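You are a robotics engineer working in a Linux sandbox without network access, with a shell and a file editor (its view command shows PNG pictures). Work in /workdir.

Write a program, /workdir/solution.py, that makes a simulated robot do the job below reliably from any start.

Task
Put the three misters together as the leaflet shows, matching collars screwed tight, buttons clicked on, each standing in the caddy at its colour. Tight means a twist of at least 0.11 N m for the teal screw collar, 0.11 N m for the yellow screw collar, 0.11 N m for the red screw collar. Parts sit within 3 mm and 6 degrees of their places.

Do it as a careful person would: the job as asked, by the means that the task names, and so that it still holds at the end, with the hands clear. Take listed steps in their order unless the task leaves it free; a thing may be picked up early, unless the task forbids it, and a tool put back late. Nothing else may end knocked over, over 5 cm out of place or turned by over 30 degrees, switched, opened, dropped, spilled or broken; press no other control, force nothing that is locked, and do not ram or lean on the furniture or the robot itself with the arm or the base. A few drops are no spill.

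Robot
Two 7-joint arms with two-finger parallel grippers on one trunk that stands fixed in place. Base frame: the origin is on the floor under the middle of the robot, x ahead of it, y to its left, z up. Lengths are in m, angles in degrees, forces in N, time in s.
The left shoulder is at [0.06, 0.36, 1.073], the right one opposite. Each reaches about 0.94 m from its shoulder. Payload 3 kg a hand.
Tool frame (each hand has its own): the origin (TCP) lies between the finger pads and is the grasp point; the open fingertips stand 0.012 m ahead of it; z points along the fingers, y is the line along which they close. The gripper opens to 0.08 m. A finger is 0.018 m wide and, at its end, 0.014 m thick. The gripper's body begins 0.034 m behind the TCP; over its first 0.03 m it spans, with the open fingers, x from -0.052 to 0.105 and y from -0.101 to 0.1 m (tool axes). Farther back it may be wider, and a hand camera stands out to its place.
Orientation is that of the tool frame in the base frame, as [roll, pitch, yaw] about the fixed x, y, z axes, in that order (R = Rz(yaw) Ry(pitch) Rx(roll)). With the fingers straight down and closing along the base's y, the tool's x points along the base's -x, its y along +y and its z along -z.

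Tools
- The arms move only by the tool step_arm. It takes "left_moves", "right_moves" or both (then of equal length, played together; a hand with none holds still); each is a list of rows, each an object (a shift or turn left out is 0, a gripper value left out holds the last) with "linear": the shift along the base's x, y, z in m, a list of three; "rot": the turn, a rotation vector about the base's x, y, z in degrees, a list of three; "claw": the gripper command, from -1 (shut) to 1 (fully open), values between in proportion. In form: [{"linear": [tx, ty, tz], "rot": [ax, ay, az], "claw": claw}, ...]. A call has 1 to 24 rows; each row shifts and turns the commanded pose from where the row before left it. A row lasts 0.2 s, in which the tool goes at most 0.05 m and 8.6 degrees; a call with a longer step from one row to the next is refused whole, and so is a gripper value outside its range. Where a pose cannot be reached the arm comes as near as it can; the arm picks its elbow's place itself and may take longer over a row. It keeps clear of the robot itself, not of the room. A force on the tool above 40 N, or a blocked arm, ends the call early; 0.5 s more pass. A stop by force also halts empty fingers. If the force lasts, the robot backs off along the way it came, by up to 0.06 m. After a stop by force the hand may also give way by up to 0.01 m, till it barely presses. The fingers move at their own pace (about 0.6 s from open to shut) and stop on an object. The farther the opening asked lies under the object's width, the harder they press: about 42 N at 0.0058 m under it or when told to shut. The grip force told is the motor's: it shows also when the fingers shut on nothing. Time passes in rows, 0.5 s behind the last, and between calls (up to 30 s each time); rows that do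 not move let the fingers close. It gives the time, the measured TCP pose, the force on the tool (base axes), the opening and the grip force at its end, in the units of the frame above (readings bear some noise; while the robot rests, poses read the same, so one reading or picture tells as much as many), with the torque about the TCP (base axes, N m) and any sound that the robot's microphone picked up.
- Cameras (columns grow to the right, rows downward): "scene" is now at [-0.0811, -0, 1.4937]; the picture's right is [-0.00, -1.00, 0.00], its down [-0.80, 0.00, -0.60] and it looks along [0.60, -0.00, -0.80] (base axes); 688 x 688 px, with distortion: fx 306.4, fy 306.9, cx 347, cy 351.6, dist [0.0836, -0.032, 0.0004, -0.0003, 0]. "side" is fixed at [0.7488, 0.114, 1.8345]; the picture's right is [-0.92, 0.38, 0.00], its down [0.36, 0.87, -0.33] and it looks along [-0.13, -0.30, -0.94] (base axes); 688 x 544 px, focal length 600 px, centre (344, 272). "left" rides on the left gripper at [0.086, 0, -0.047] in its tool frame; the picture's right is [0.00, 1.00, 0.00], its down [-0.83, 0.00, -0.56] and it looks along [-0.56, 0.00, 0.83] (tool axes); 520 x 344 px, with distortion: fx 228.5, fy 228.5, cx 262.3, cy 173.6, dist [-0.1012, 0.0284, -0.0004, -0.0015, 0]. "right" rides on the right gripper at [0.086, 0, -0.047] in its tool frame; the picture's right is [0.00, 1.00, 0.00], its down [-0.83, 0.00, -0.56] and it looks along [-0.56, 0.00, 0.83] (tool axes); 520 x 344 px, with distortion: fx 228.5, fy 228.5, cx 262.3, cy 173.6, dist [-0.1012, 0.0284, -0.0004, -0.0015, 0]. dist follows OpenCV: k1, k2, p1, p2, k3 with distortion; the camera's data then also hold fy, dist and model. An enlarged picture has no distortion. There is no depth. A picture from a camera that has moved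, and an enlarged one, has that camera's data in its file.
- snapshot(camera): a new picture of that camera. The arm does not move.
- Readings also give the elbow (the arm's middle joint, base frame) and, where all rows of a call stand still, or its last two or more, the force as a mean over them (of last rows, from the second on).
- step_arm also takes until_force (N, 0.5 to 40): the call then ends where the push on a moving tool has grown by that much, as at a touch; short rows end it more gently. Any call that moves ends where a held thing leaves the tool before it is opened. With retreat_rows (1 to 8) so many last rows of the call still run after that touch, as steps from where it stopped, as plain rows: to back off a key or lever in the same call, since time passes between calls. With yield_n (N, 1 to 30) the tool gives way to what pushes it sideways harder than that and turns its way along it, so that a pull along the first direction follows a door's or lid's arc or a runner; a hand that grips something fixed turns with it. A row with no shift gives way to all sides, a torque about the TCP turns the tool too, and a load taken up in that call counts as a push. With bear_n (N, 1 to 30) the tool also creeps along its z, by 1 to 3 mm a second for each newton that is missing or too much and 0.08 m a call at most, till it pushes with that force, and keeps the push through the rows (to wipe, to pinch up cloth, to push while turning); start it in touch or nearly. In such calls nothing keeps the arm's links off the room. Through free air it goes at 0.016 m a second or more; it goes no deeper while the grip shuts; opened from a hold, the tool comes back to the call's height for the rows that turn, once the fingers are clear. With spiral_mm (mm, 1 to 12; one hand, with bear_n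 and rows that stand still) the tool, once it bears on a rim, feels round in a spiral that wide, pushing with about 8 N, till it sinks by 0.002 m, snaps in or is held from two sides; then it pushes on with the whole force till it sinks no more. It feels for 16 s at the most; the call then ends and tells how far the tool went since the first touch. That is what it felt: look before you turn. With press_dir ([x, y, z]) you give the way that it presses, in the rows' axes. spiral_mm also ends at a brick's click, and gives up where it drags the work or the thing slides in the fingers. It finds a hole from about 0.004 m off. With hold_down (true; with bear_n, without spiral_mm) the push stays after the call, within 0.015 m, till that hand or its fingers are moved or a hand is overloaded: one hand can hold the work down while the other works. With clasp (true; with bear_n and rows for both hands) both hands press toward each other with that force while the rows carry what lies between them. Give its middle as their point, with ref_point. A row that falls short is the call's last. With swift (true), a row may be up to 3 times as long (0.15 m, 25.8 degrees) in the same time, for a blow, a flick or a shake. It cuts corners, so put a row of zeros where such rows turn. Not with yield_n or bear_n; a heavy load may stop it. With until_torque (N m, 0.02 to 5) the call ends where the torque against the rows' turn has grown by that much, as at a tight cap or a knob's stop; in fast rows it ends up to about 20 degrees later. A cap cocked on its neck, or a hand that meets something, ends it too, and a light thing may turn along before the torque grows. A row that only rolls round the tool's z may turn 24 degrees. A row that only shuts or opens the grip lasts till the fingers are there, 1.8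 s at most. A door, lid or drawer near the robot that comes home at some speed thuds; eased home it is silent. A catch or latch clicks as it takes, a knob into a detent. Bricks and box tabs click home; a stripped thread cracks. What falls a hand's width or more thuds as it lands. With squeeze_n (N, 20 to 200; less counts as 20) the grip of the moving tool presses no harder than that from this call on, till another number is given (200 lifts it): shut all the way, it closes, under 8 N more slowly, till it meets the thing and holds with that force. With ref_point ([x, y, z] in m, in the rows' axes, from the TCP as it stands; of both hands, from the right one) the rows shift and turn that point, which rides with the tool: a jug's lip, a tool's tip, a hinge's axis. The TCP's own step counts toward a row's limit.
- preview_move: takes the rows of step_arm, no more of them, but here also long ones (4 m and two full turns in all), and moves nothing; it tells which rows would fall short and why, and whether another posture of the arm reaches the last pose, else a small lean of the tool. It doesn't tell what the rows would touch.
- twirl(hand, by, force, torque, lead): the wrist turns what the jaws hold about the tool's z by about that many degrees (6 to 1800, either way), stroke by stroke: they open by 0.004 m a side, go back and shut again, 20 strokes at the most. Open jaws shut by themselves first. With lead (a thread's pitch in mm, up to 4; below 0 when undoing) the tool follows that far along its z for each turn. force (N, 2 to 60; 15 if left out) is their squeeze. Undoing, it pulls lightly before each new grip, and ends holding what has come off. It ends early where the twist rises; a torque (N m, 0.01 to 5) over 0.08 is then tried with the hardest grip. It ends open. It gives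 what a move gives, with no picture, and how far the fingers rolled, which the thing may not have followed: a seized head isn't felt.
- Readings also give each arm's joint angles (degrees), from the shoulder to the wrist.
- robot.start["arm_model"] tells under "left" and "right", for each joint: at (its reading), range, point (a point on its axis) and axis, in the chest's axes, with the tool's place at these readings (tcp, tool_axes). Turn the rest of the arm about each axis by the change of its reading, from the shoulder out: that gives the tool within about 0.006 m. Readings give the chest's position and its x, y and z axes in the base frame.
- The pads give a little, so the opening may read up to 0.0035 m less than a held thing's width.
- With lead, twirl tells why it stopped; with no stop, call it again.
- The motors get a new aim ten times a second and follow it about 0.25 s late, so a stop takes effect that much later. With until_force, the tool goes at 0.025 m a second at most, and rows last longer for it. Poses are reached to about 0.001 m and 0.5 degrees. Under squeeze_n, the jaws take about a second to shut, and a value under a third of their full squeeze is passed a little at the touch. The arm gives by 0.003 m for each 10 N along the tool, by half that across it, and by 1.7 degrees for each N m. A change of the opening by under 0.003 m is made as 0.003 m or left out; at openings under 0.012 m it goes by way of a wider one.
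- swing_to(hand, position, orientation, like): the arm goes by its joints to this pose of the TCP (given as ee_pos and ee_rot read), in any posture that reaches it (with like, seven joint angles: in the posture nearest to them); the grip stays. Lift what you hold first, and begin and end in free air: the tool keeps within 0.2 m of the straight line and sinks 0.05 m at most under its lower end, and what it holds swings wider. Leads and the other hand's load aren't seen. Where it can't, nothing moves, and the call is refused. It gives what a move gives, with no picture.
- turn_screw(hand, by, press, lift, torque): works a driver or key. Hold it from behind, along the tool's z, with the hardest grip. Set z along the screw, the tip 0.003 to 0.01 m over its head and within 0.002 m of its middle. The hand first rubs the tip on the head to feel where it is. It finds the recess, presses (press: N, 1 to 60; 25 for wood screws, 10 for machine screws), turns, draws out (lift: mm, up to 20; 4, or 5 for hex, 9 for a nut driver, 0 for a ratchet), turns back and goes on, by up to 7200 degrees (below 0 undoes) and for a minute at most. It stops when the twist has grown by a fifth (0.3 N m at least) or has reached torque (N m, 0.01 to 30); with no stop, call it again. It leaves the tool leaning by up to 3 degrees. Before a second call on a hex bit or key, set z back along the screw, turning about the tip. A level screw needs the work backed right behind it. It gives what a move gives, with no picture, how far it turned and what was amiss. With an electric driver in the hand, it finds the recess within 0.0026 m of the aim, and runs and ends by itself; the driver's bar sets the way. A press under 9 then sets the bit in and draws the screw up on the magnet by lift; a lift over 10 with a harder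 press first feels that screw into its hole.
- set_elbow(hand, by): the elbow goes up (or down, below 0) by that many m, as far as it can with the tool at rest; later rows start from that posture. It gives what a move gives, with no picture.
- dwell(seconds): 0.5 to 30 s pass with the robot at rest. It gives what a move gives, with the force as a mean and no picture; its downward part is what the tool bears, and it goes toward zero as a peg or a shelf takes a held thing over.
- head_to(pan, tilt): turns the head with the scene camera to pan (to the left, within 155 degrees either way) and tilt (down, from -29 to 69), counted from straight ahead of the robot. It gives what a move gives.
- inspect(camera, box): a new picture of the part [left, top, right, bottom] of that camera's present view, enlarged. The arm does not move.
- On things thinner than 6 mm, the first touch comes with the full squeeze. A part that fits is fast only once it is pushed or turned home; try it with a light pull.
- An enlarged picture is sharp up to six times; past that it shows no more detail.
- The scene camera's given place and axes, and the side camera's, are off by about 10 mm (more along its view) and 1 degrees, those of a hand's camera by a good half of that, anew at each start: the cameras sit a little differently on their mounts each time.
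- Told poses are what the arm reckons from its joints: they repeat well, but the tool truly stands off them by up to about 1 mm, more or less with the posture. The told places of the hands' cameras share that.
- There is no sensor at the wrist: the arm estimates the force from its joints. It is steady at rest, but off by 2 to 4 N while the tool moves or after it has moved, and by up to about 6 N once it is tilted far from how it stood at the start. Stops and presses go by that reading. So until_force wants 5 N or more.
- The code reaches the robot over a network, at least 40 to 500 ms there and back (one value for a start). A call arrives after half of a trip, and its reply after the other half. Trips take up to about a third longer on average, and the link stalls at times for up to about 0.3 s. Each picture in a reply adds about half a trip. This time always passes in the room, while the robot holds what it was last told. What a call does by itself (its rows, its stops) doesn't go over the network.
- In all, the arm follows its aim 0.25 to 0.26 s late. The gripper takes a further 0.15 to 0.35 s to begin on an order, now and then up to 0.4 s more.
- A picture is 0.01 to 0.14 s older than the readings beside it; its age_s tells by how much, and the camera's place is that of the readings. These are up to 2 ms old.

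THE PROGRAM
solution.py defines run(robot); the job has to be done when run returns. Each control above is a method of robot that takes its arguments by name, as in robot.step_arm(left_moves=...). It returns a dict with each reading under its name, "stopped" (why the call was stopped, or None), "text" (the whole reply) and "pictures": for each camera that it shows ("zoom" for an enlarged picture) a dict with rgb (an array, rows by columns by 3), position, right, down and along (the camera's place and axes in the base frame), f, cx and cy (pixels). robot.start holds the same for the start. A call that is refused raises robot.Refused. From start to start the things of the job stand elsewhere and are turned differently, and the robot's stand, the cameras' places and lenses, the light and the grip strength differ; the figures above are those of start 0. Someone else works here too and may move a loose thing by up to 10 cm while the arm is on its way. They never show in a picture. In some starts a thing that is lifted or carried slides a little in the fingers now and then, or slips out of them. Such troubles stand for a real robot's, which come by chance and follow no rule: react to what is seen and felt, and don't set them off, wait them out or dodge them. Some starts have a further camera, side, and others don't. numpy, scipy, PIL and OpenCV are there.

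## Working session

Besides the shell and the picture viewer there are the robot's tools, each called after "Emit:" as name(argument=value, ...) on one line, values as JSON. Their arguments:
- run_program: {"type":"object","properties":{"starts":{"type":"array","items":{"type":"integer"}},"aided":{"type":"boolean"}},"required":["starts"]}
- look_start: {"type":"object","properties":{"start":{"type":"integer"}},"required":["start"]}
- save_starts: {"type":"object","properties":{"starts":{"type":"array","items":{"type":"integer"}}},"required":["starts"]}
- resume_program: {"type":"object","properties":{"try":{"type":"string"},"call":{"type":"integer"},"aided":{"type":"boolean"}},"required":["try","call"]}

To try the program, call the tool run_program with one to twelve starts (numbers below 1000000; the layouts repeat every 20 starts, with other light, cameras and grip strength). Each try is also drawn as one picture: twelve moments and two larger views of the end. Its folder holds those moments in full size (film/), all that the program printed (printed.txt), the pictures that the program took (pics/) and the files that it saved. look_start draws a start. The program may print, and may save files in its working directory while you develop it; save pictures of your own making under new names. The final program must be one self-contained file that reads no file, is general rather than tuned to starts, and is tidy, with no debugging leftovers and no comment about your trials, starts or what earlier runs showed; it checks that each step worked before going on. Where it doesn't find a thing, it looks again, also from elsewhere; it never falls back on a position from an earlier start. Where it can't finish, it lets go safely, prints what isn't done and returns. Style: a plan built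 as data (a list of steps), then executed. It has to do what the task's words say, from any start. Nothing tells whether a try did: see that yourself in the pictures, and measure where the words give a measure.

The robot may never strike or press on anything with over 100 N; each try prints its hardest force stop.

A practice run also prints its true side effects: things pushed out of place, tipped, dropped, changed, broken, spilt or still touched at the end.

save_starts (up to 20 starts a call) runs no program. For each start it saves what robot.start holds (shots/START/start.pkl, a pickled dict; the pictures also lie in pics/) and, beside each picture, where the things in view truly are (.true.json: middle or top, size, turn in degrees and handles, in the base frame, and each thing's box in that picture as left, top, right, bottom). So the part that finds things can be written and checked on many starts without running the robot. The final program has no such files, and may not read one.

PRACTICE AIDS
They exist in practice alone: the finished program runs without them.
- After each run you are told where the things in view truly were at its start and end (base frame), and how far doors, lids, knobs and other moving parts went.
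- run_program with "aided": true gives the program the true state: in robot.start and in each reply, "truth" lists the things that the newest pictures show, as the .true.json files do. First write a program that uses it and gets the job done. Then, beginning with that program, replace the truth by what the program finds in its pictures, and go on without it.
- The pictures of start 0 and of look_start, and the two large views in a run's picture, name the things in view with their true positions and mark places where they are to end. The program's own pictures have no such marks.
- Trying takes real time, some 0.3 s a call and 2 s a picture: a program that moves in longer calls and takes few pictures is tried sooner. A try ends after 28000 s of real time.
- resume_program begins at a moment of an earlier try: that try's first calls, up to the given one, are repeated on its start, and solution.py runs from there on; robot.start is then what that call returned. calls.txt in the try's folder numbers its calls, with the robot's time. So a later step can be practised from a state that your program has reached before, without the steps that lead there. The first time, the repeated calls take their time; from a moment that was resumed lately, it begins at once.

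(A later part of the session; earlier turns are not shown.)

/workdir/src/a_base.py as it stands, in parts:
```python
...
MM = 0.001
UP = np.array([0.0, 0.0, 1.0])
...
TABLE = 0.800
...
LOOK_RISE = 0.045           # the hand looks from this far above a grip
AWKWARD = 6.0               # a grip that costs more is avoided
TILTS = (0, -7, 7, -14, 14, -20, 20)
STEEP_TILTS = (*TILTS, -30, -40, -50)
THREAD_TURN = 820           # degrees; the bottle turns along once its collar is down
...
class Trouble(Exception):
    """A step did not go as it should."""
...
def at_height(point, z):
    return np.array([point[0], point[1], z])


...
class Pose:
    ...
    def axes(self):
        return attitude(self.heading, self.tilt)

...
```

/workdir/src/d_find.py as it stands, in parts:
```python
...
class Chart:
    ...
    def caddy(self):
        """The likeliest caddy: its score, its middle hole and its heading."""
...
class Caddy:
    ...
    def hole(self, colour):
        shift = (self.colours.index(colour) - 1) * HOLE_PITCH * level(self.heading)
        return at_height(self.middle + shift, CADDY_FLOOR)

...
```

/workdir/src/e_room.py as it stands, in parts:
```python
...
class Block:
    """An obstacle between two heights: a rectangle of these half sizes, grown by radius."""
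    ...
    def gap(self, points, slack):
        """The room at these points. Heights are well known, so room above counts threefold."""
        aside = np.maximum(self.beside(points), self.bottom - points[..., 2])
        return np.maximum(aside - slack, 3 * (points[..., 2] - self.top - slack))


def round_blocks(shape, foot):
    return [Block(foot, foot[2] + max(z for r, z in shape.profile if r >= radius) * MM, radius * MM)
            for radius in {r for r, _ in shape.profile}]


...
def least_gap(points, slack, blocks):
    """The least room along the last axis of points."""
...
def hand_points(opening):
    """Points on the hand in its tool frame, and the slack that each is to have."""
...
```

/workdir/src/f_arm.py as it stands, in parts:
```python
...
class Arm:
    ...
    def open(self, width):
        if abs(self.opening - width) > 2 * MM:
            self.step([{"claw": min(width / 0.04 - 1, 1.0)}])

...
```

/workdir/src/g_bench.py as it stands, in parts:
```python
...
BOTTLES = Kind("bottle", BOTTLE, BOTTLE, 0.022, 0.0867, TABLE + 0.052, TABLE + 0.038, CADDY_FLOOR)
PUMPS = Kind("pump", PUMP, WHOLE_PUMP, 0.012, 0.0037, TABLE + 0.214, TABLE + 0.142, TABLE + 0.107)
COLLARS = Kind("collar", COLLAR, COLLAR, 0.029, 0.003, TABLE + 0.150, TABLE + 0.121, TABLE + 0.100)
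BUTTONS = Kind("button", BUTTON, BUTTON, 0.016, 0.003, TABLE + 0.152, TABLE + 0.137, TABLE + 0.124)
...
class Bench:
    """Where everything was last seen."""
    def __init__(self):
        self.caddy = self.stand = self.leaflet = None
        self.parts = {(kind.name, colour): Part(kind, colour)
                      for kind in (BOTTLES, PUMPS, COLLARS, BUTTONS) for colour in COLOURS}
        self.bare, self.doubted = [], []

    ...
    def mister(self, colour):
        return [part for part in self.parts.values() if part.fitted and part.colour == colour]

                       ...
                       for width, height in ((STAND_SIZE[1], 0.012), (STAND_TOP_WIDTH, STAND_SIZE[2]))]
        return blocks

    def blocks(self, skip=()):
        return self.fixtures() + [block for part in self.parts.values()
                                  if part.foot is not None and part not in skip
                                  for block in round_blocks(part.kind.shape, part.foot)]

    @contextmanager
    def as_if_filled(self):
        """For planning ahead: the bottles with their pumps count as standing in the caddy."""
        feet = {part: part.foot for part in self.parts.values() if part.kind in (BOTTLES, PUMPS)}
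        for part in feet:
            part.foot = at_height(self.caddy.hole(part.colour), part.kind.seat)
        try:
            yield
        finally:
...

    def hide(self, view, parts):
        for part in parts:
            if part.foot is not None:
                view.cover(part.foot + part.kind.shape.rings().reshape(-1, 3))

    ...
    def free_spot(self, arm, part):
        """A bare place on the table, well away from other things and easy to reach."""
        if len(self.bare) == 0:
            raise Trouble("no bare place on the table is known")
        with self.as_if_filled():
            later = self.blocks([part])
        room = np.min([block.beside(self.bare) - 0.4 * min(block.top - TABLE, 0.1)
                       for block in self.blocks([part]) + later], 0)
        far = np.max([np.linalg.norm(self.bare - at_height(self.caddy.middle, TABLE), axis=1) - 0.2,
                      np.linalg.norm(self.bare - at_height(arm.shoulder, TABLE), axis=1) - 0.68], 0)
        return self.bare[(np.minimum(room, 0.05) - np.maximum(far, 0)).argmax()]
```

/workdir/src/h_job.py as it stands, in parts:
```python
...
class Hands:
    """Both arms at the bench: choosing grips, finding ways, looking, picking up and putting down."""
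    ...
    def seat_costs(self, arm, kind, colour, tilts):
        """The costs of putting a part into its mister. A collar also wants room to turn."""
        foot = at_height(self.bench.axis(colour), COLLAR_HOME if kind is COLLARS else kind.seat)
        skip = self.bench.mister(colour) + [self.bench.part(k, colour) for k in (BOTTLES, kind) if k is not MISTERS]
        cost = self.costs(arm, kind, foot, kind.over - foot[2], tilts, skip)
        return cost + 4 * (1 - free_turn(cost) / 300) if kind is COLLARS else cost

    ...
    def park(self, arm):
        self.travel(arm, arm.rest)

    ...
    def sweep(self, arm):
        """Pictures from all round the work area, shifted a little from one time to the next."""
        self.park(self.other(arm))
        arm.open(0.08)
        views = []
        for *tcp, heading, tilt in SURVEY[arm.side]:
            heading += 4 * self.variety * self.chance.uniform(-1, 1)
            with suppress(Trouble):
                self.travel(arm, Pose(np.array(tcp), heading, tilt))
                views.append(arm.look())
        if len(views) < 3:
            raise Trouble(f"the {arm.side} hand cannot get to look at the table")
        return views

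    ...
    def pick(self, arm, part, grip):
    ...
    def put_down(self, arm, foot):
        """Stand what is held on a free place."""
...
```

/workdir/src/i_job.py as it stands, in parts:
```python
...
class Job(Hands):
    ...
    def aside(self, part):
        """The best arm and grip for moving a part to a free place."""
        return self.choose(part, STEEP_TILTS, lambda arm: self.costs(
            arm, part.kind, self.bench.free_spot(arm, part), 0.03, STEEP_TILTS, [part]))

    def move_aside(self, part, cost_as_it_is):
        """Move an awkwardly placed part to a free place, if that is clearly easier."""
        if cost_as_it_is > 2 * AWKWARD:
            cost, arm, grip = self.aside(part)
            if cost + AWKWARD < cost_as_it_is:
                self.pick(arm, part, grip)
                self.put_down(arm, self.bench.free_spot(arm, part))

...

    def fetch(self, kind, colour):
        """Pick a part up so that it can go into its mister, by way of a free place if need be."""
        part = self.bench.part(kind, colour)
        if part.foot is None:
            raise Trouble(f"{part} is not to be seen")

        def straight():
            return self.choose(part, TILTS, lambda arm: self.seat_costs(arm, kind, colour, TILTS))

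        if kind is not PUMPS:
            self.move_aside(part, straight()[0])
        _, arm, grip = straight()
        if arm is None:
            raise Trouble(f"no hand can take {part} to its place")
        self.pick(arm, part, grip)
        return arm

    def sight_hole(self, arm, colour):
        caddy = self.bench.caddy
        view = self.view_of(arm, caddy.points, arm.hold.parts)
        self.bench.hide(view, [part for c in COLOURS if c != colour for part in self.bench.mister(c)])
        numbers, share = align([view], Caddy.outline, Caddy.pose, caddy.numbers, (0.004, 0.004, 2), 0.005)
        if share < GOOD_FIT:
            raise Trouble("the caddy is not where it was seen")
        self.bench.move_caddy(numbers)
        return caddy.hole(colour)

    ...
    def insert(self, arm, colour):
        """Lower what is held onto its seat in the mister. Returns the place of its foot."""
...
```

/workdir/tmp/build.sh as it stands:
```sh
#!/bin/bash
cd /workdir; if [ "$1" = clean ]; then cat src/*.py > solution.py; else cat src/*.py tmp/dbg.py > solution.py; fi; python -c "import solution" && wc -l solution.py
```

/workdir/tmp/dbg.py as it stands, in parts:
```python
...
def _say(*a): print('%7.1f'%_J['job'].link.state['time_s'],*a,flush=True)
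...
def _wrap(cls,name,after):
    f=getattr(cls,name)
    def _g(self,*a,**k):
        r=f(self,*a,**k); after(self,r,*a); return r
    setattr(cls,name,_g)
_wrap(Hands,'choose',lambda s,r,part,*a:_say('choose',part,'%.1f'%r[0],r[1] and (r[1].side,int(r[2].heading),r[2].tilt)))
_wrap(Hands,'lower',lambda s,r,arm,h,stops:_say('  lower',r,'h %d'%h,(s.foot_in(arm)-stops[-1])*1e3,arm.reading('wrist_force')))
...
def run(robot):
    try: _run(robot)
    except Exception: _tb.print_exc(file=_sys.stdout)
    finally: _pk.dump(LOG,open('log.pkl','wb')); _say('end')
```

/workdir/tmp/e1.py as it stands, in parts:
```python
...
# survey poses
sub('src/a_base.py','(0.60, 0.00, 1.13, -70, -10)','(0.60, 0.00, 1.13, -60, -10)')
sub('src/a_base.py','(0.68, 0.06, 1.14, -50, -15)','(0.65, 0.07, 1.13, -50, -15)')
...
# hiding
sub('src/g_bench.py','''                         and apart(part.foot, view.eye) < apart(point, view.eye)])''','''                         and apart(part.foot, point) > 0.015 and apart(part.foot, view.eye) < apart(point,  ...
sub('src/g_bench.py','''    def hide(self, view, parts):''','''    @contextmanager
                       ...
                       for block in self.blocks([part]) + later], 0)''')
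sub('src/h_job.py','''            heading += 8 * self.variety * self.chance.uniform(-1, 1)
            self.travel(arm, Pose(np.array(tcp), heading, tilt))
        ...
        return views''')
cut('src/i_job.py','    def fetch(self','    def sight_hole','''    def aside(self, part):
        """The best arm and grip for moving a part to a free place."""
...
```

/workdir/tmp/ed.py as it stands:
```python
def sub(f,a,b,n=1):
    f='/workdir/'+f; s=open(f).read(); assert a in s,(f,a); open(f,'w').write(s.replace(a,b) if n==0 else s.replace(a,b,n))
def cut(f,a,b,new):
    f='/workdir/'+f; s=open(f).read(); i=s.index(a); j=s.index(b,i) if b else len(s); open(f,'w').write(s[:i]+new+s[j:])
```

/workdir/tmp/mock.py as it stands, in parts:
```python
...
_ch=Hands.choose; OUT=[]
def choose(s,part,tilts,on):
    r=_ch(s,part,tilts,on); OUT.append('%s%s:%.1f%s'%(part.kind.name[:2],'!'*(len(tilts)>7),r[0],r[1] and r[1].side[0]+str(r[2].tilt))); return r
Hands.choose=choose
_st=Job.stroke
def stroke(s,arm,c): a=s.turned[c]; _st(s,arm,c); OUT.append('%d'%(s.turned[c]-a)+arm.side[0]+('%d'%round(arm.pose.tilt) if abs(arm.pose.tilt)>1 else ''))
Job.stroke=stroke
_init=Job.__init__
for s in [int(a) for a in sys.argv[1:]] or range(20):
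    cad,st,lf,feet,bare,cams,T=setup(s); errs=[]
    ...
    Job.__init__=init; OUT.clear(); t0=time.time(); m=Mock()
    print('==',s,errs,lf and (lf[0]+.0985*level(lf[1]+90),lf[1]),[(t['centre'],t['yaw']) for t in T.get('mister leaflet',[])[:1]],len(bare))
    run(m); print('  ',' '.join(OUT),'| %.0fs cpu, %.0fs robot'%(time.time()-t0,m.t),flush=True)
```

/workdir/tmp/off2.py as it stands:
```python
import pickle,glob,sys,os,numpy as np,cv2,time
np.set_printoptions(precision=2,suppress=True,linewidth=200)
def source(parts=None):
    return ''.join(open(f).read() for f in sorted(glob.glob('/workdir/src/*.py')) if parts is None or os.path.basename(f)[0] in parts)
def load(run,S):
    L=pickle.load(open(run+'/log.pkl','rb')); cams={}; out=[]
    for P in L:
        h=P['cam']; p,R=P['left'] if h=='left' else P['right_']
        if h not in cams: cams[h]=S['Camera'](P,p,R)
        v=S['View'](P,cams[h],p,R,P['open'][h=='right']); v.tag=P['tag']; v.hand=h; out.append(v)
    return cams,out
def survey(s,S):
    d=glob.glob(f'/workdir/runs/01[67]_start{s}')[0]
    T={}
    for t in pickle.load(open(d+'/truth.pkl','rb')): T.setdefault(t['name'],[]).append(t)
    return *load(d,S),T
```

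View /workdir/tmp/a.png

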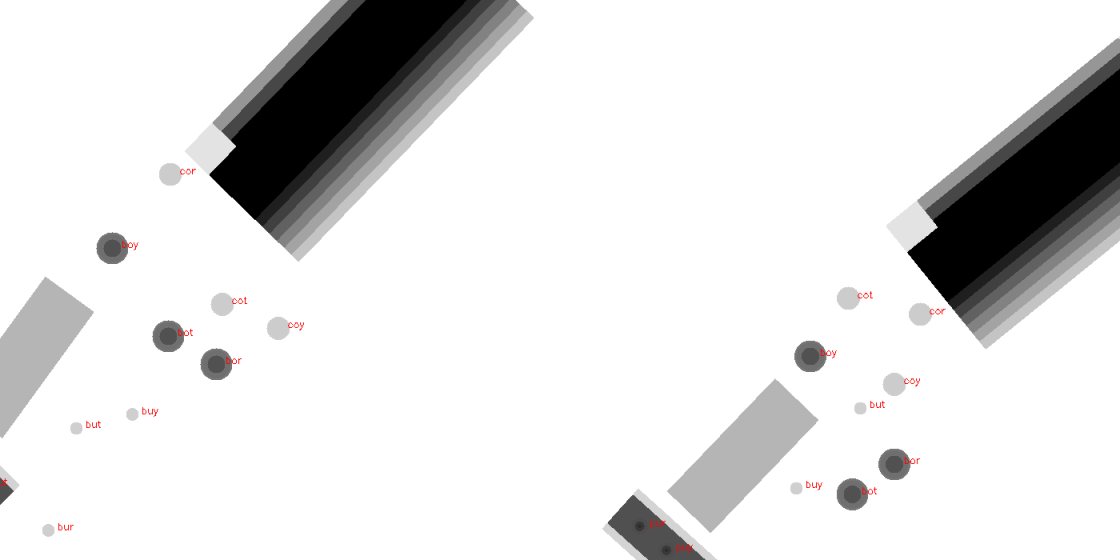

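```bash
cd /workdir && cat > tmp/e2.py <<'EOF'
import sys; sys.path.insert(0,'tmp')
from ed import *
sub('src/a_base.py','STEEP_TILTS = (*TILTS, -30, -40, -50)','STEEP_TILTS = (*TILTS, 25, -30, -40, -45, -50)')
cut('src/i_job.py','    def fetch(self','    def sight_hole','''    def straight(self, part, colour):
        """The best arm and grip for taking a part straight to that mister."""
        return self.choose(part, TILTS, lambda arm: self.seat_costs(arm, part.kind, colour, TILTS))

    def fetch(self, kind, colour):
        """Pick a part up so that it can go into its mister, by way of a free place if need be."""
        part = self.bench.part(kind, colour)
        if kind is BUTTONS:
            loose = [p for p in self.bench.parts.values() if p.kind is kind and p.foot is not None and not p.fitted]
            easiest = min(loose, key=lambda p: min(self.straight(p, colour)[0], 99), default=part)
            part.foot, easiest.foot = easiest.foot, part.foot
        if part.foot is None:
            raise Trouble(f"{part} is not to be seen")
        if kind is not PUMPS:
            self.move_aside(part, self.straight(part, colour)[0])
        _, arm, grip = self.straight(part, colour)
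        if arm is None:
            raise Trouble(f"no hand can take {part} to its place")
        self.pick(arm, part, grip)
        return arm

''')
sub('tmp/dbg.py',"""_wrap(Hands,'choose',lambda s,r,part,*a:_say('choose',part,'%.1f'%r[0],r[1] and (r[1].side,int(r[2].heading),r[2].tilt)))""","""_pick=Hands.pick
def _p(s,arm,part,grip): _say('pick',part,arm.side,int(grip.heading),grip.tilt); _pick(s,arm,part,grip)
Hands.pick=_p""")
EOF
python tmp/e2.py && tmp/build.sh && python tmp/mock.py 3 16 | grep -v "^==" | grep -o "[a-z]*!:[^ ]*\|^[A-Z].*\||.*" | tr '\n' ' '
```

```text
1815 solution.py
Not done: click a button onto the red mister co!:0.1r0 co!:0.0r0 co!:0.0r0 bu!:0.6r0 bu!:0.0r0 bu!:infNone bu!:infNone bu!:infNone bu!:infNone bu!:infNone bu!:infNone | 41s cpu, 569s robot All three misters are put together and stand in the caddy. co!:0.3r0 co!:0.2r0 co!:11.2r25 bu!:0.0r0 bu!:0.6r0 bu!:0.3r0 co!:11.2r25 | 37s cpu, 615s robot 
```

```bash
cd /workdir && cat > tmp/g4.py <<'EOF'
import sys; sys.path.insert(0,'tmp')
from off2 import *
import warnings; warnings.simplefilter('ignore')
exec(source())
cad,st,lf,feet,bare,cams,T=pickle.load(open(f'tmp/bench3.pkl','rb'))
b=Bench(); b.caddy,b.stand,b.leaflet,b.bare=cad,st,lf,bare
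for k,f in feet.items(): b.parts[k].foot=f
p=b.parts['button','red']; print(p.foot*1000,st[0]*1000,st[1],[t['centre'] for t in T['spray button'][:3]],[ (t['centre'],t['yaw'],t['size']) for n in T if 'stand' in n for t in T[n][:1]])
for k in b.parts.values():
    if k.kind in(COLLARS,BUTTONS) and k is not p: k.foot=None
own,slack=hand_points(BUTTONS.opening)
with b.as_if_filled():
  for tilt in (20,25,28,31,-45,-50):
    res=[]
    for h in range(-180,180,5):
        g=BUTTONS.grip(p.foot,h,tilt); pts=g.tcp+own@g.axes.T
        r=min(least_gap((pts+z*UP)[None],slack,b.blocks([p]))[0] for z in (0,.045)); res.append((round(r*1e3,1),h))
    r,h=max(res); g=BUTTONS.grip(p.foot,h,tilt); pts=g.tcp+own@g.axes.T; gap=np.min([least_gap((pts+z*UP)[:,None],slack[:,None],b.blocks([p])) for z in (0,.045)],0)
    print(tilt,sorted(res)[-3:],own[gap.argmin()],pts[gap.argmin()].round(3))
EOF
python tmp/g4.py
```

```text
[455.  -22.5 800. ] [452.5  62.5 800. ] 45.0 [[0.523, -0.093, 0.807], [0.457, -0.023, 0.807], [0.438, -0.134, 0.807]] [([0.453, 0.064, 0.85], 45.0, [0.152, 0.064, 0.1])]
20 [(np.float64(-3.1), 90), (np.float64(-2.3), 80), (np.float64(-1.9), 85)] [-0.05  0.02 -0.04] [0.44 0.01 0.88]
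25 [(np.float64(-1.0), 90), (np.float64(-1.0), 100), (np.float64(-0.0), 95)] [-0.01  0.03  0.01] [ 0.43 -0.01  0.81]
28 [(np.float64(-1.3), 90), (np.float64(-0.9), 100), (np.float64(-0.3), 95)] [-0.01  0.03  0.01] [ 0.43 -0.01  0.81]
31 [(np.float64(-1.8), 100), (np.float64(0.2), 75), (np.float64(0.5), 80)] [-0.01  0.03  0.01] [ 0.43 -0.    0.81]
-45 [(np.float64(-0.4), -95), (np.float64(-0.3), -105), (np.float64(0.4), -100)] [ 0.   -0.03  0.01] [ 0.43 -0.01  0.81]
-50 [(np.float64(-1.0), -110), (np.float64(-0.7), -105), (np.float64(-0.1), -100)] [ 0.   -0.03  0.01] [ 0.43 -0.01  0.81]
```

```bash
cd /workdir && cat > tmp/e3.py <<'EOF'
import sys; sys.path.insert(0,'tmp')
from ed import *
cut('src/g_bench.py','    @contextmanager','    def hide(self','''    def loose(self, *kinds):
        return [part for part in self.parts.values() if part.kind in kinds and part.foot is not None and not part.fitted]

    def filled(self):
        """Where the bottles and the pumps will be in the end."""
        return {part: at_height(self.caddy.hole(part.colour), part.kind.seat)
                for part in self.parts.values() if part.kind in (BOTTLES, PUMPS)}

    @contextmanager
    def supposing(self, feet):
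        """For planning ahead: these parts count as being at these places, or as gone."""
        real = {part: part.foot for part in feet}
        for part, foot in feet.items():
            part.foot = foot
        try:
            yield
        finally:
            for part, foot in real.items():
                part.foot = foot

''')
sub('src/g_bench.py','with self.as_if_filled():','with self.supposing(self.filled()):')
sub('src/g_bench.py','''for block in self.blocks([part]) + later], 0)''','''for block in self.blocks([part]) + later + self.kept_clear], 0)''')
sub('src/g_bench.py','self.bare, self.doubted = [], []','self.bare, self.doubted, self.kept_clear = [], [], []')
cut('src/i_job.py','    def move_aside','    def straight','''    def move_aside(self, part):
        _, arm, grip = self.aside(part)
        self.pick(arm, part, grip)
        self.put_down(arm, self.bench.free_spot(arm, part))

    def bring_out(self, part, cost_as_it_is):
        """Move an awkwardly placed part to a free place, and before it what stands in the way."""
        bench, worthwhile = self.bench, cost_as_it_is - AWKWARD
        if cost_as_it_is < 2 * AWKWARD:
            return
        if self.aside(part)[0] >= worthwhile:
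            others = [other for other in bench.loose(BOTTLES, COLLARS, BUTTONS) if other is not part]
            with bench.supposing(dict.fromkeys(others)):
                cost, _, grip = self.aside(part)
            if cost >= worthwhile:
                return
            own, slack = hand_points(part.kind.opening)
            points = grip.tcp + own @ grip.axes.T + np.array([0 * UP, LOOK_RISE * UP])[:, None]
            bench.kept_clear.append(Block(part.foot, TABLE, 0.12))
            for other in others:
                gaps = [block.gap(points, slack).min() for block in round_blocks(other.kind.shape, other.foot)]
                if min(gaps) < 8 * MM:
                    self.move_aside(other)
        self.move_aside(part)

    def make_room(self):
        """Bring out the small parts that the bottles would shut in once they are in the caddy."""
        for part in self.bench.loose(COLLARS, BUTTONS):
            with self.bench.supposing(self.bench.filled()):
                later = self.aside(part)[0]
            self.bring_out(part, later)

''')
sub('src/i_job.py','''            loose = [p for p in self.bench.parts.values() if p.kind is kind and p.foot is not None and not p.fitted]
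            easiest = min(loose, key=lambda p: min(self.straight(p, colour)[0], 99), default=part)
''','''            easiest = min(self.bench.loose(kind), key=lambda p: self.straight(p, colour)[0], default=part)
''')
sub('src/i_job.py','''            self.move_aside(part, self.straight(part, colour)[0])
        _, arm, grip = self.straight(part, colour)
        if arm is None:
            raise Trouble(f"no hand can take {part} to its place")
''','''            self.bring_out(part, self.straight(part, colour)[0])
        _, arm, grip = self.straight(part, colour)
''')
sub('src/h_job.py','''        self.park(self.other(arm))
        kind = part.kind
''','''        if arm is None:
            raise Trouble(f"no hand has room to take {part}")
        self.park(self.other(arm))
        kind = part.kind
''')
sub('tmp/mock.py',"""def choose(s,part,tilts,on):
    r=_ch(s,part,tilts,on); OUT.append('%s%s:%.1f%s'%(part.kind.name[:2],'!'*(len(tilts)>7),r[0],r[1] and r[1].side[0]+str(r[2].tilt))); return r
""","""def choose(s,part,tilts,on):
    r=_ch(s,part,tilts,on); LAST[:]=['%s%s:%.1f%s'%(part.kind.name[:2],'!'*(len(tilts)>7),r[0],r[1] and r[1].side[0]+str(r[2].tilt))]; return r
LAST=[]; _pk=Hands.pick
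def pick(s,*a):
    if '!' in LAST[0] or float(LAST[0].split(':')[1].split('.')[0].replace('infNone','99'))>4: OUT.append(LAST[0])
    _pk(s,*a)
Hands.pick=pick
""")
sub('tmp/mock.py',"""_st(s,arm,c); OUT.append(""","""_st(s,arm,c); s.turned[c]-a<150 and s.turned[c]<800 and OUT.append(""")
cut('tmp/mock.py',"    print('==',s,errs","    run(m)","    print('==',s,errs)\n")
EOF
python tmp/e3.py && tmp/build.sh && python tmp/mock.py 3 4 16 | cut -c1-300
```

```text
1838 solution.py
== 3 []
All three misters are put together and stand in the caddy.
   bu!:0.4l0 bu!:8.4r25 | 31s cpu, 651s robot
== 4 []
All three misters are put together and stand in the caddy.
   co!:11.5r-45 | 34s cpu, 664s robot
== 16 []
All three misters are put together and stand in the caddy.
   co!:11.2r25 | 38s cpu, 615s robot
```

Emit:
run_program(starts=[20,21,23,24,26,28,31,33,34,35,36,39], aided=true)

```text
start 20: the simulator could not run this start; take another

start 21: the program ran to its end; ended at 1420 s after 856 calls; force stops 0; side effects: none; picture: runs/020_start21/film.png
truly, at the start (base frame, m): wooden caddy middle [0.61, 0.115, 0.816], turned -45.0 degrees; teal mister bottle middle [0.657, -0.151, 0.849], turned 169.0 degrees; spray pump middle [0.456, 0.209, 0.867], turned -45.0 degrees; yellow mister bottle middle [0.757, 0.024, 0.849], turned -70.0 degrees; spray pump middle [0.488, 0.24, 0.867], turned -45.0 degrees; red mister bottle middle [0.609, -0.037, 0.849], turned -164.0 degrees; spray pump middle [0.52, 0.272, 0.867], turned -45.0 degrees; teal screw collar middle [0.803, -0.013, 0.808], turned 33.0 degrees; spray button middle [0.508, 0.114, 0.807], turned 77.0 degrees; yellow screw collar middle [0.716, -0.112, 0.808], turned 87.0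 degrees; spray button middle [0.589, 0.036, 0.807], turned 109.0 degrees; red screw collar middle [0.682, -0.013, 0.808], turned 157.0 degrees; spray button middle [0.498, -0.027, 0.807], turned -91.0 degrees; pail's wire loop middle [0.645, 0.422, 0.898], turned to -0.0 degrees (shut 0.0, open 85.0); drying stand middle [0.488, 0.24, 0.85], turned 45.0 degrees; wide wash brush middle [0.672, 0.538, 0.901], turned -55.0 degrees
truly, at the end (base frame, m): wooden caddy middle [0.61, 0.115, 0.816], turned -45.0 degrees; teal mister bottle middle [0.569, 0.167, 0.857], turned -41.0 degrees; spray pump middle [0.569, 0.167, 0.874], turned 67.0 degrees; yellow mister bottle middle [0.616, 0.12, 0.857], turned 61.0 degrees; spray pump middle [0.616, 0.121, 0.874], turned 65.0 degrees; red mister bottle middle [0.661, 0.075, 0.857], turned -18.0 degrees; spray pump middle [0.661, 0.075, 0.874], turned 74.0 degrees; teal screw collar middle [0.569, 0.167, 0.903], turned -135.0 degrees; spray button middle [0.661, 0.075, 0.931], turned -60.0 degrees; yellow screw collar middle [0.616, 0.12, 0.903], turned -33.0 degrees; spray button middle [0.616, 0.121, 0.931], turned -23.0 degrees; red screw collar middle [0.661, 0.075, 0.903], turned 34.0 degrees; spray button middle [0.569, 0.167, 0.931], turned -70.0 degrees
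truly, parts that move: pail's wire loop turns from 0 (shut) to 85 (open) degrees: -0 at the start, -0 to -0 on the way, -0 at the end
] [ 1.5 -0.3 -0.5]
 1238.5   #85 CAPPED 0.72 [660.5  74.8 895. ] shift [-0.5 -0.4  0. ] true spray pump d [ 0.5 -1.8] z [0.817, 0.931] tilt 0
 1238.5 == click a button onto the teal mister
 1238.5 pick the teal mister's button left -86 0
 1247.9   #86 BUTTON 1.00 [498.6 -26.4 800. ] shift [ 1.1 -1.4 -0. ] true spray button d [-0.6 -0.6] z [0.8, 0.815] tilt 0
 1247.9      paint 0.98
 1258.0   grip left 15.0 [  0.1   0.  -15.7] F 35
 1264.8   #87 hold button 1.00 [  0.1   0.  -15.7] d [ 0.5  0.3 -0. ] dtilt 0.5 z 951.9 true spray button d [ 0.  -0.4] z [0.952, 0.968] tilt 0
 1266.7   #88 CAPPED 0.82 [569.5 167.6 895. ] shift [0.5 0.6 0. ] true spray pump d [ 0.5 -1.6] z [0.817, 0.931] tilt 0
 1277.2 HEARD snap
 1279.0   lower True h -65 [ 0.2  0.  -1.2] [ 0.9 -0.6  1.4]
 1285.5   #89 BUTTON 0.92 [569.  168.2 923. ] shift [ 0.   1.1 -0. ] true spray button d [-0.  -1.2] z [0.923, 0.938] tilt 0
 1285.5 == click a button onto the yellow mister
 1285.5 pick the yellow mister's button left 63 0
 1302.1   #90 BUTTON 0.97 [587.8  36.9 800. ] shift [ 0.3 -0.6 -0. ] true spray button d [ 1.2 -0.9] z [0.8, 0.815] tilt 0
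 1302.1      paint 0.99
 1311.5   grip left 15.0 [  0.1  -0.  -15.5] F 35
 1324.0   #91 hold button 0.99 [  0.1  -0.  -15.5] d [ 0.6  0.3 -0.4] dtilt 0.4 z 952.0 true spray button d [-0.1 -0.6] z [0.952, 0.967] tilt 1
 1326.3   #92 CAPPED 0.76 [615.3 121.3 895. ] shift [0.3 0.1 0. ] true spray pump d [-0.3 -0.3] z [0.817, 0.931] tilt 0
 1342.1 HEARD snap
 1343.7   lower True h -68 [-0.1 -0.4 -1.5] [1.4 0.2 1.3]
 1350.1   #93 BUTTON 0.92 [615.8 121.9 923. ] shift [ 0.8  0.7 -0. ] true spray button d [ 0.2 -0.9] z [0.923, 0.938] tilt 0
 1350.1 == click a button onto the red mister
 1350.1 pick the red mister's button left 66 14
 1366.9   #94 BUTTON 0.98 [507.9 114.9 799.9] shift [ 0.4 -0.1 -0.1] true spray button d [ 0.1 -0.9] z [0.8, 0.815] tilt 0
 1366.9      paint 0.99
 1376.0   grip left 15.0 [  0.   -0.  -17.2] F 35
 1388.3   #95 hold button 0.81 [  0.   -0.  -17.2] d [ 0.4  0.3 -0.2] dtilt 0.7 z 952.2 true spray button d [-0.1 -0.4] z [0.953, 0.968] tilt 0
 1391.0   #96 CAPPED 0.79 [660.6  75.2 895. ] shift [-0.4 -0.1  0. ] true spray pump d [ 0.4 -2.2] z [0.817, 0.931] tilt 0
 1407.0 HEARD snap
 1408.7   lower True h -70 [ 0.7 -0.1 -1.5] [ 2.2 -0.8 -0.1]
 1415.0   #97 BUTTON 0.97 [660.5  76.  922.9] shift [-0.5  0.8 -0.1] true spray button d [ 0.5 -1. ] z [0.923, 0.938] tilt 0
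All three misters are put together and stand in the caddy.
 1419.8 end

start 23: the program ran to its end; ended at 1844 s after 1042 calls; force stops 3, the hardest at 44 N; side effects: none; picture: runs/020_start23/film.png
truly, at the start (base frame, m): wooden caddy middle [0.577, -0.032, 0.816], turned -51.0 degrees; teal mister bottle middle [0.637, -0.192, 0.849], turned 129.0 degrees; spray pump middle [0.421, 0.032, 0.867], turned -45.0 degrees; yellow mister bottle middle [0.558, -0.173, 0.849], turned -20.0 degrees; spray pump middle [0.453, 0.064, 0.867], turned -45.0 degrees; red mister bottle middle [0.577, -0.259, 0.849], turned -168.0 degrees; spray pump middle [0.484, 0.095, 0.867], turned -45.0 degrees; teal screw collar middle [0.715, -0.15, 0.808], turned -141.0 degrees; spray button middle [0.523, -0.093, 0.807], turned -7.0 degrees; yellow screw collar middle [0.685, -0.267, 0.808], turned 152.0 degrees; spray button middle [0.457, -0.023, 0.807], turned -28.0 degrees; red screw collar middle [0.75, -0.211, 0.808], turned -92.0 degrees; spray button middle [0.438, -0.134, 0.807], turned 125.0 degrees; pail's wire loop middle [0.61, 0.246, 0.898], turned to -0.0 degrees (shut 0.0, open 85.0); wide wash brush middle [0.637, 0.361, 0.901], turned -55.0 degrees; black flat brush middle [0.656, 0.375, 0.902], turned -48.0 degrees
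truly, at the end (base frame, m): wooden caddy middle [0.576, -0.032, 0.816], turned -51.0 degrees; teal mister bottle middle [0.541, 0.022, 0.857], turned -67.0 degrees; spray pump middle [0.541, 0.022, 0.874], turned 85.0 degrees; yellow mister bottle middle [0.581, -0.028, 0.857], turned 134.0 degrees; spray pump middle [0.582, -0.028, 0.874], turned 71.0 degrees; red mister bottle middle [0.623, -0.078, 0.857], turned -6.0 degrees; spray pump middle [0.624, -0.078, 0.874], turned 78.0 degrees; teal screw collar middle [0.541, 0.022, 0.903], turned 130.0 degrees; spray button middle [0.624, -0.078, 0.931], turned 49.0 degrees; yellow screw collar middle [0.581, -0.028, 0.903], turned 154.0 degrees; spray button middle [0.541, 0.022, 0.931], turned -110.0 degrees; red screw collar middle [0.623, -0.078, 0.903], turned -64.0 degrees; spray button middle [0.582, -0.028, 0.931], turned 127.0 degrees
truly, parts that move: pail's wire loop turns from 0 (shut) to 85 (open) degrees: -0 at the start, -0 to -0 on the way, -0 at the end
23, 0.938] tilt 0
 1538.4 == click a button onto the yellow mister
 1538.4 pick the yellow mister's button right 75 0
 1545.2   #106 BUTTON 0.94 [ 437.9 -134.5  800. ] shift [ 0.4  0.5 -0. ] true spray button d [0.1 0.5] z [0.8, 0.815] tilt 0
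 1545.2      paint 0.97
 1559.5   grip right 15.1 [  0.   -0.  -15.3] F 28
 1565.6   #107 hold button 0.96 [  0.   -0.  -15.3] d [ 0.5 -0.1 -0.5] dtilt 0.4 z 952.1 true spray button d [-0.6 -0.3] z [0.952, 0.968] tilt 1
 1567.7   #108 CAPPED 0.60 [582.9 -28.2 895.1] shift [ 0.6 -0.7  0.1] true spray pump d [0.1 0.2] z [0.817, 0.931] tilt 0
 1584.3   lower True h 77 [ 0.1  0.9 -0.2] [ 0.1 -1.8  2.5]
 1586.4 HEARD snap
 1592.6   #109 BUTTON 1.00 [582.4 -28.3 923. ] shift [ 0.  -0.8  0. ] true spray button d [-0.4  0.3] z [0.923, 0.938] tilt 0
 1592.6 == click a button onto the red mister
 1592.6 pick the red mister's button right 188 0
click a button onto the red mister: the right arm does not reach [0.6 0.2 0.9]
 1678.8 read caddy [582.3 -27.5 309.4] stand (array([0.5, 0.1, 0.8]), 45.0) leaflet (array([ 847.8, -516.3,  800. ]), np.float64(-50.0)) bare 1065
         the red mister's button [597.5 157.5 800. ] true spray button d [-0.5  0.5]
 1678.8 pick the red mister's button left -115 0
 1694.4   #123 BUTTON 0.99 [598.1 158.3 800. ] shift [ 0.6  0.8 -0. ] true spray button d [-1.1 -0.3] z [0.8, 0.815] tilt 0
 1694.4      paint 0.95
click a button onto the red mister: the hand met something over the red mister's button
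 1780.8 read caddy [582.3 -27.5 309.4] stand (array([0.5, 0.1, 0.8]), 45.0) leaflet (array([ 847.8, -516.3,  800. ]), np.float64(-50.0)) bare 1047
         the red mister's button [597.5 157.5 800. ] true spray button d [-0.5  0.5]
 1780.8 pick the red mister's button left -135 0
 1796.2   #137 BUTTON 1.00 [598.4 158.6 800. ] shift [ 0.9  1.1 -0. ] true spray button d [-1.4 -0.6] z [0.8, 0.815] tilt 0
 1796.2      paint 0.95
 1810.1   grip left 14.8 [  0.1   0.  -15. ] F 27
 1817.8   #138 hold button 1.00 [  0.1   0.  -15. ] d [ 0.7 -0.1 -0.1] dtilt 0.7 z 951.5 true spray button d [-0.2 -0.4] z [0.952, 0.967] tilt 0
 1819.9   #139 CAPPED 0.66 [624.5 -77.6 895.1] shift [0.9 0.2 0.1] true spray pump d [-0.5 -0.4] z [0.817, 0.931] tilt 0
 1829.0 HEARD snap
 1831.9   lower True h -72 [ 0.8 -0.8 -1.2] [ 1.4 -0.2  2.5]
 1838.1   #140 BUTTON 0.96 [624.6 -77.1 923. ] shift [1.1 0.7 0. ] true spray button d [-0.6 -0.9] z [0.923, 0.938] tilt 0
All three misters are put together and stand in the caddy.
 1844.1 end

start 24: the program ran to its end; ended at 1403 s after 877 calls; force stops 0; side effects: none; picture: runs/020_start24/film.png
truly, at the start (base frame, m): wooden caddy middle [0.654, 0.12, 0.816], turned -36.0 degrees; teal mister bottle middle [0.679, -0.059, 0.849], turned -48.0 degrees; spray pump middle [0.491, 0.173, 0.867], turned -45.0 degrees; yellow mister bottle middle [0.791, 0.009, 0.849], turned 164.0 degrees; spray pump middle [0.523, 0.205, 0.867], turned -45.0 degrees; red mister bottle middle [0.644, -0.12, 0.849], turned 159.0 degrees; spray pump middle [0.555, 0.237, 0.867], turned -45.0 degrees; teal screw collar middle [0.719, -0.129, 0.808], turned -120.0 degrees; spray button middle [0.439, 0.09, 0.807], turned 131.0 degrees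; yellow screw collar middle [0.689, -0.197, 0.808], turned 64.0 degrees; spray button middle [0.564, 0.055, 0.807], turned -106.0 degrees; red screw collar middle [0.885, -0.063, 0.808], turned -32.0 degrees; spray button middle [0.582, -0.016, 0.807], turned -162.0 degrees; drying stand middle [0.523, 0.205, 0.85], turned 45.0 degrees; pail's wire loop middle [0.68, 0.387, 0.898], turned to -0.0 degrees (shut 0.0, open 85.0); wide wash brush middle [0.708, 0.502, 0.901], turned -55.0 degrees
truly, at the end (base frame, m): wooden caddy middle [0.653, 0.121, 0.816], turned -36.0 degrees; teal mister bottle middle [0.606, 0.166, 0.857], turned 93.0 degrees; spray pump middle [0.607, 0.166, 0.874], turned 84.0 degrees; yellow mister bottle middle [0.658, 0.128, 0.857], turned -40.0 degrees; spray pump middle [0.658, 0.128, 0.874], turned 121.0 degrees; red mister bottle middle [0.711, 0.09, 0.857], turned -55.0 degrees; spray pump middle [0.711, 0.09, 0.874], turned 81.0 degrees; teal screw collar middle [0.606, 0.166, 0.903], turned 135.0 degrees; spray button middle [0.711, 0.09, 0.931], turned 14.0 degrees; yellow screw collar middle [0.658, 0.128, 0.903], turned 59.0 degrees; spray button middle [0.658, 0.128, 0.931], turned -87.0 degrees; red screw collar middle [0.711, 0.09, 0.903], turned -81.0 degrees; spray button middle [0.607, 0.166, 0.931], turned -146.0 degrees
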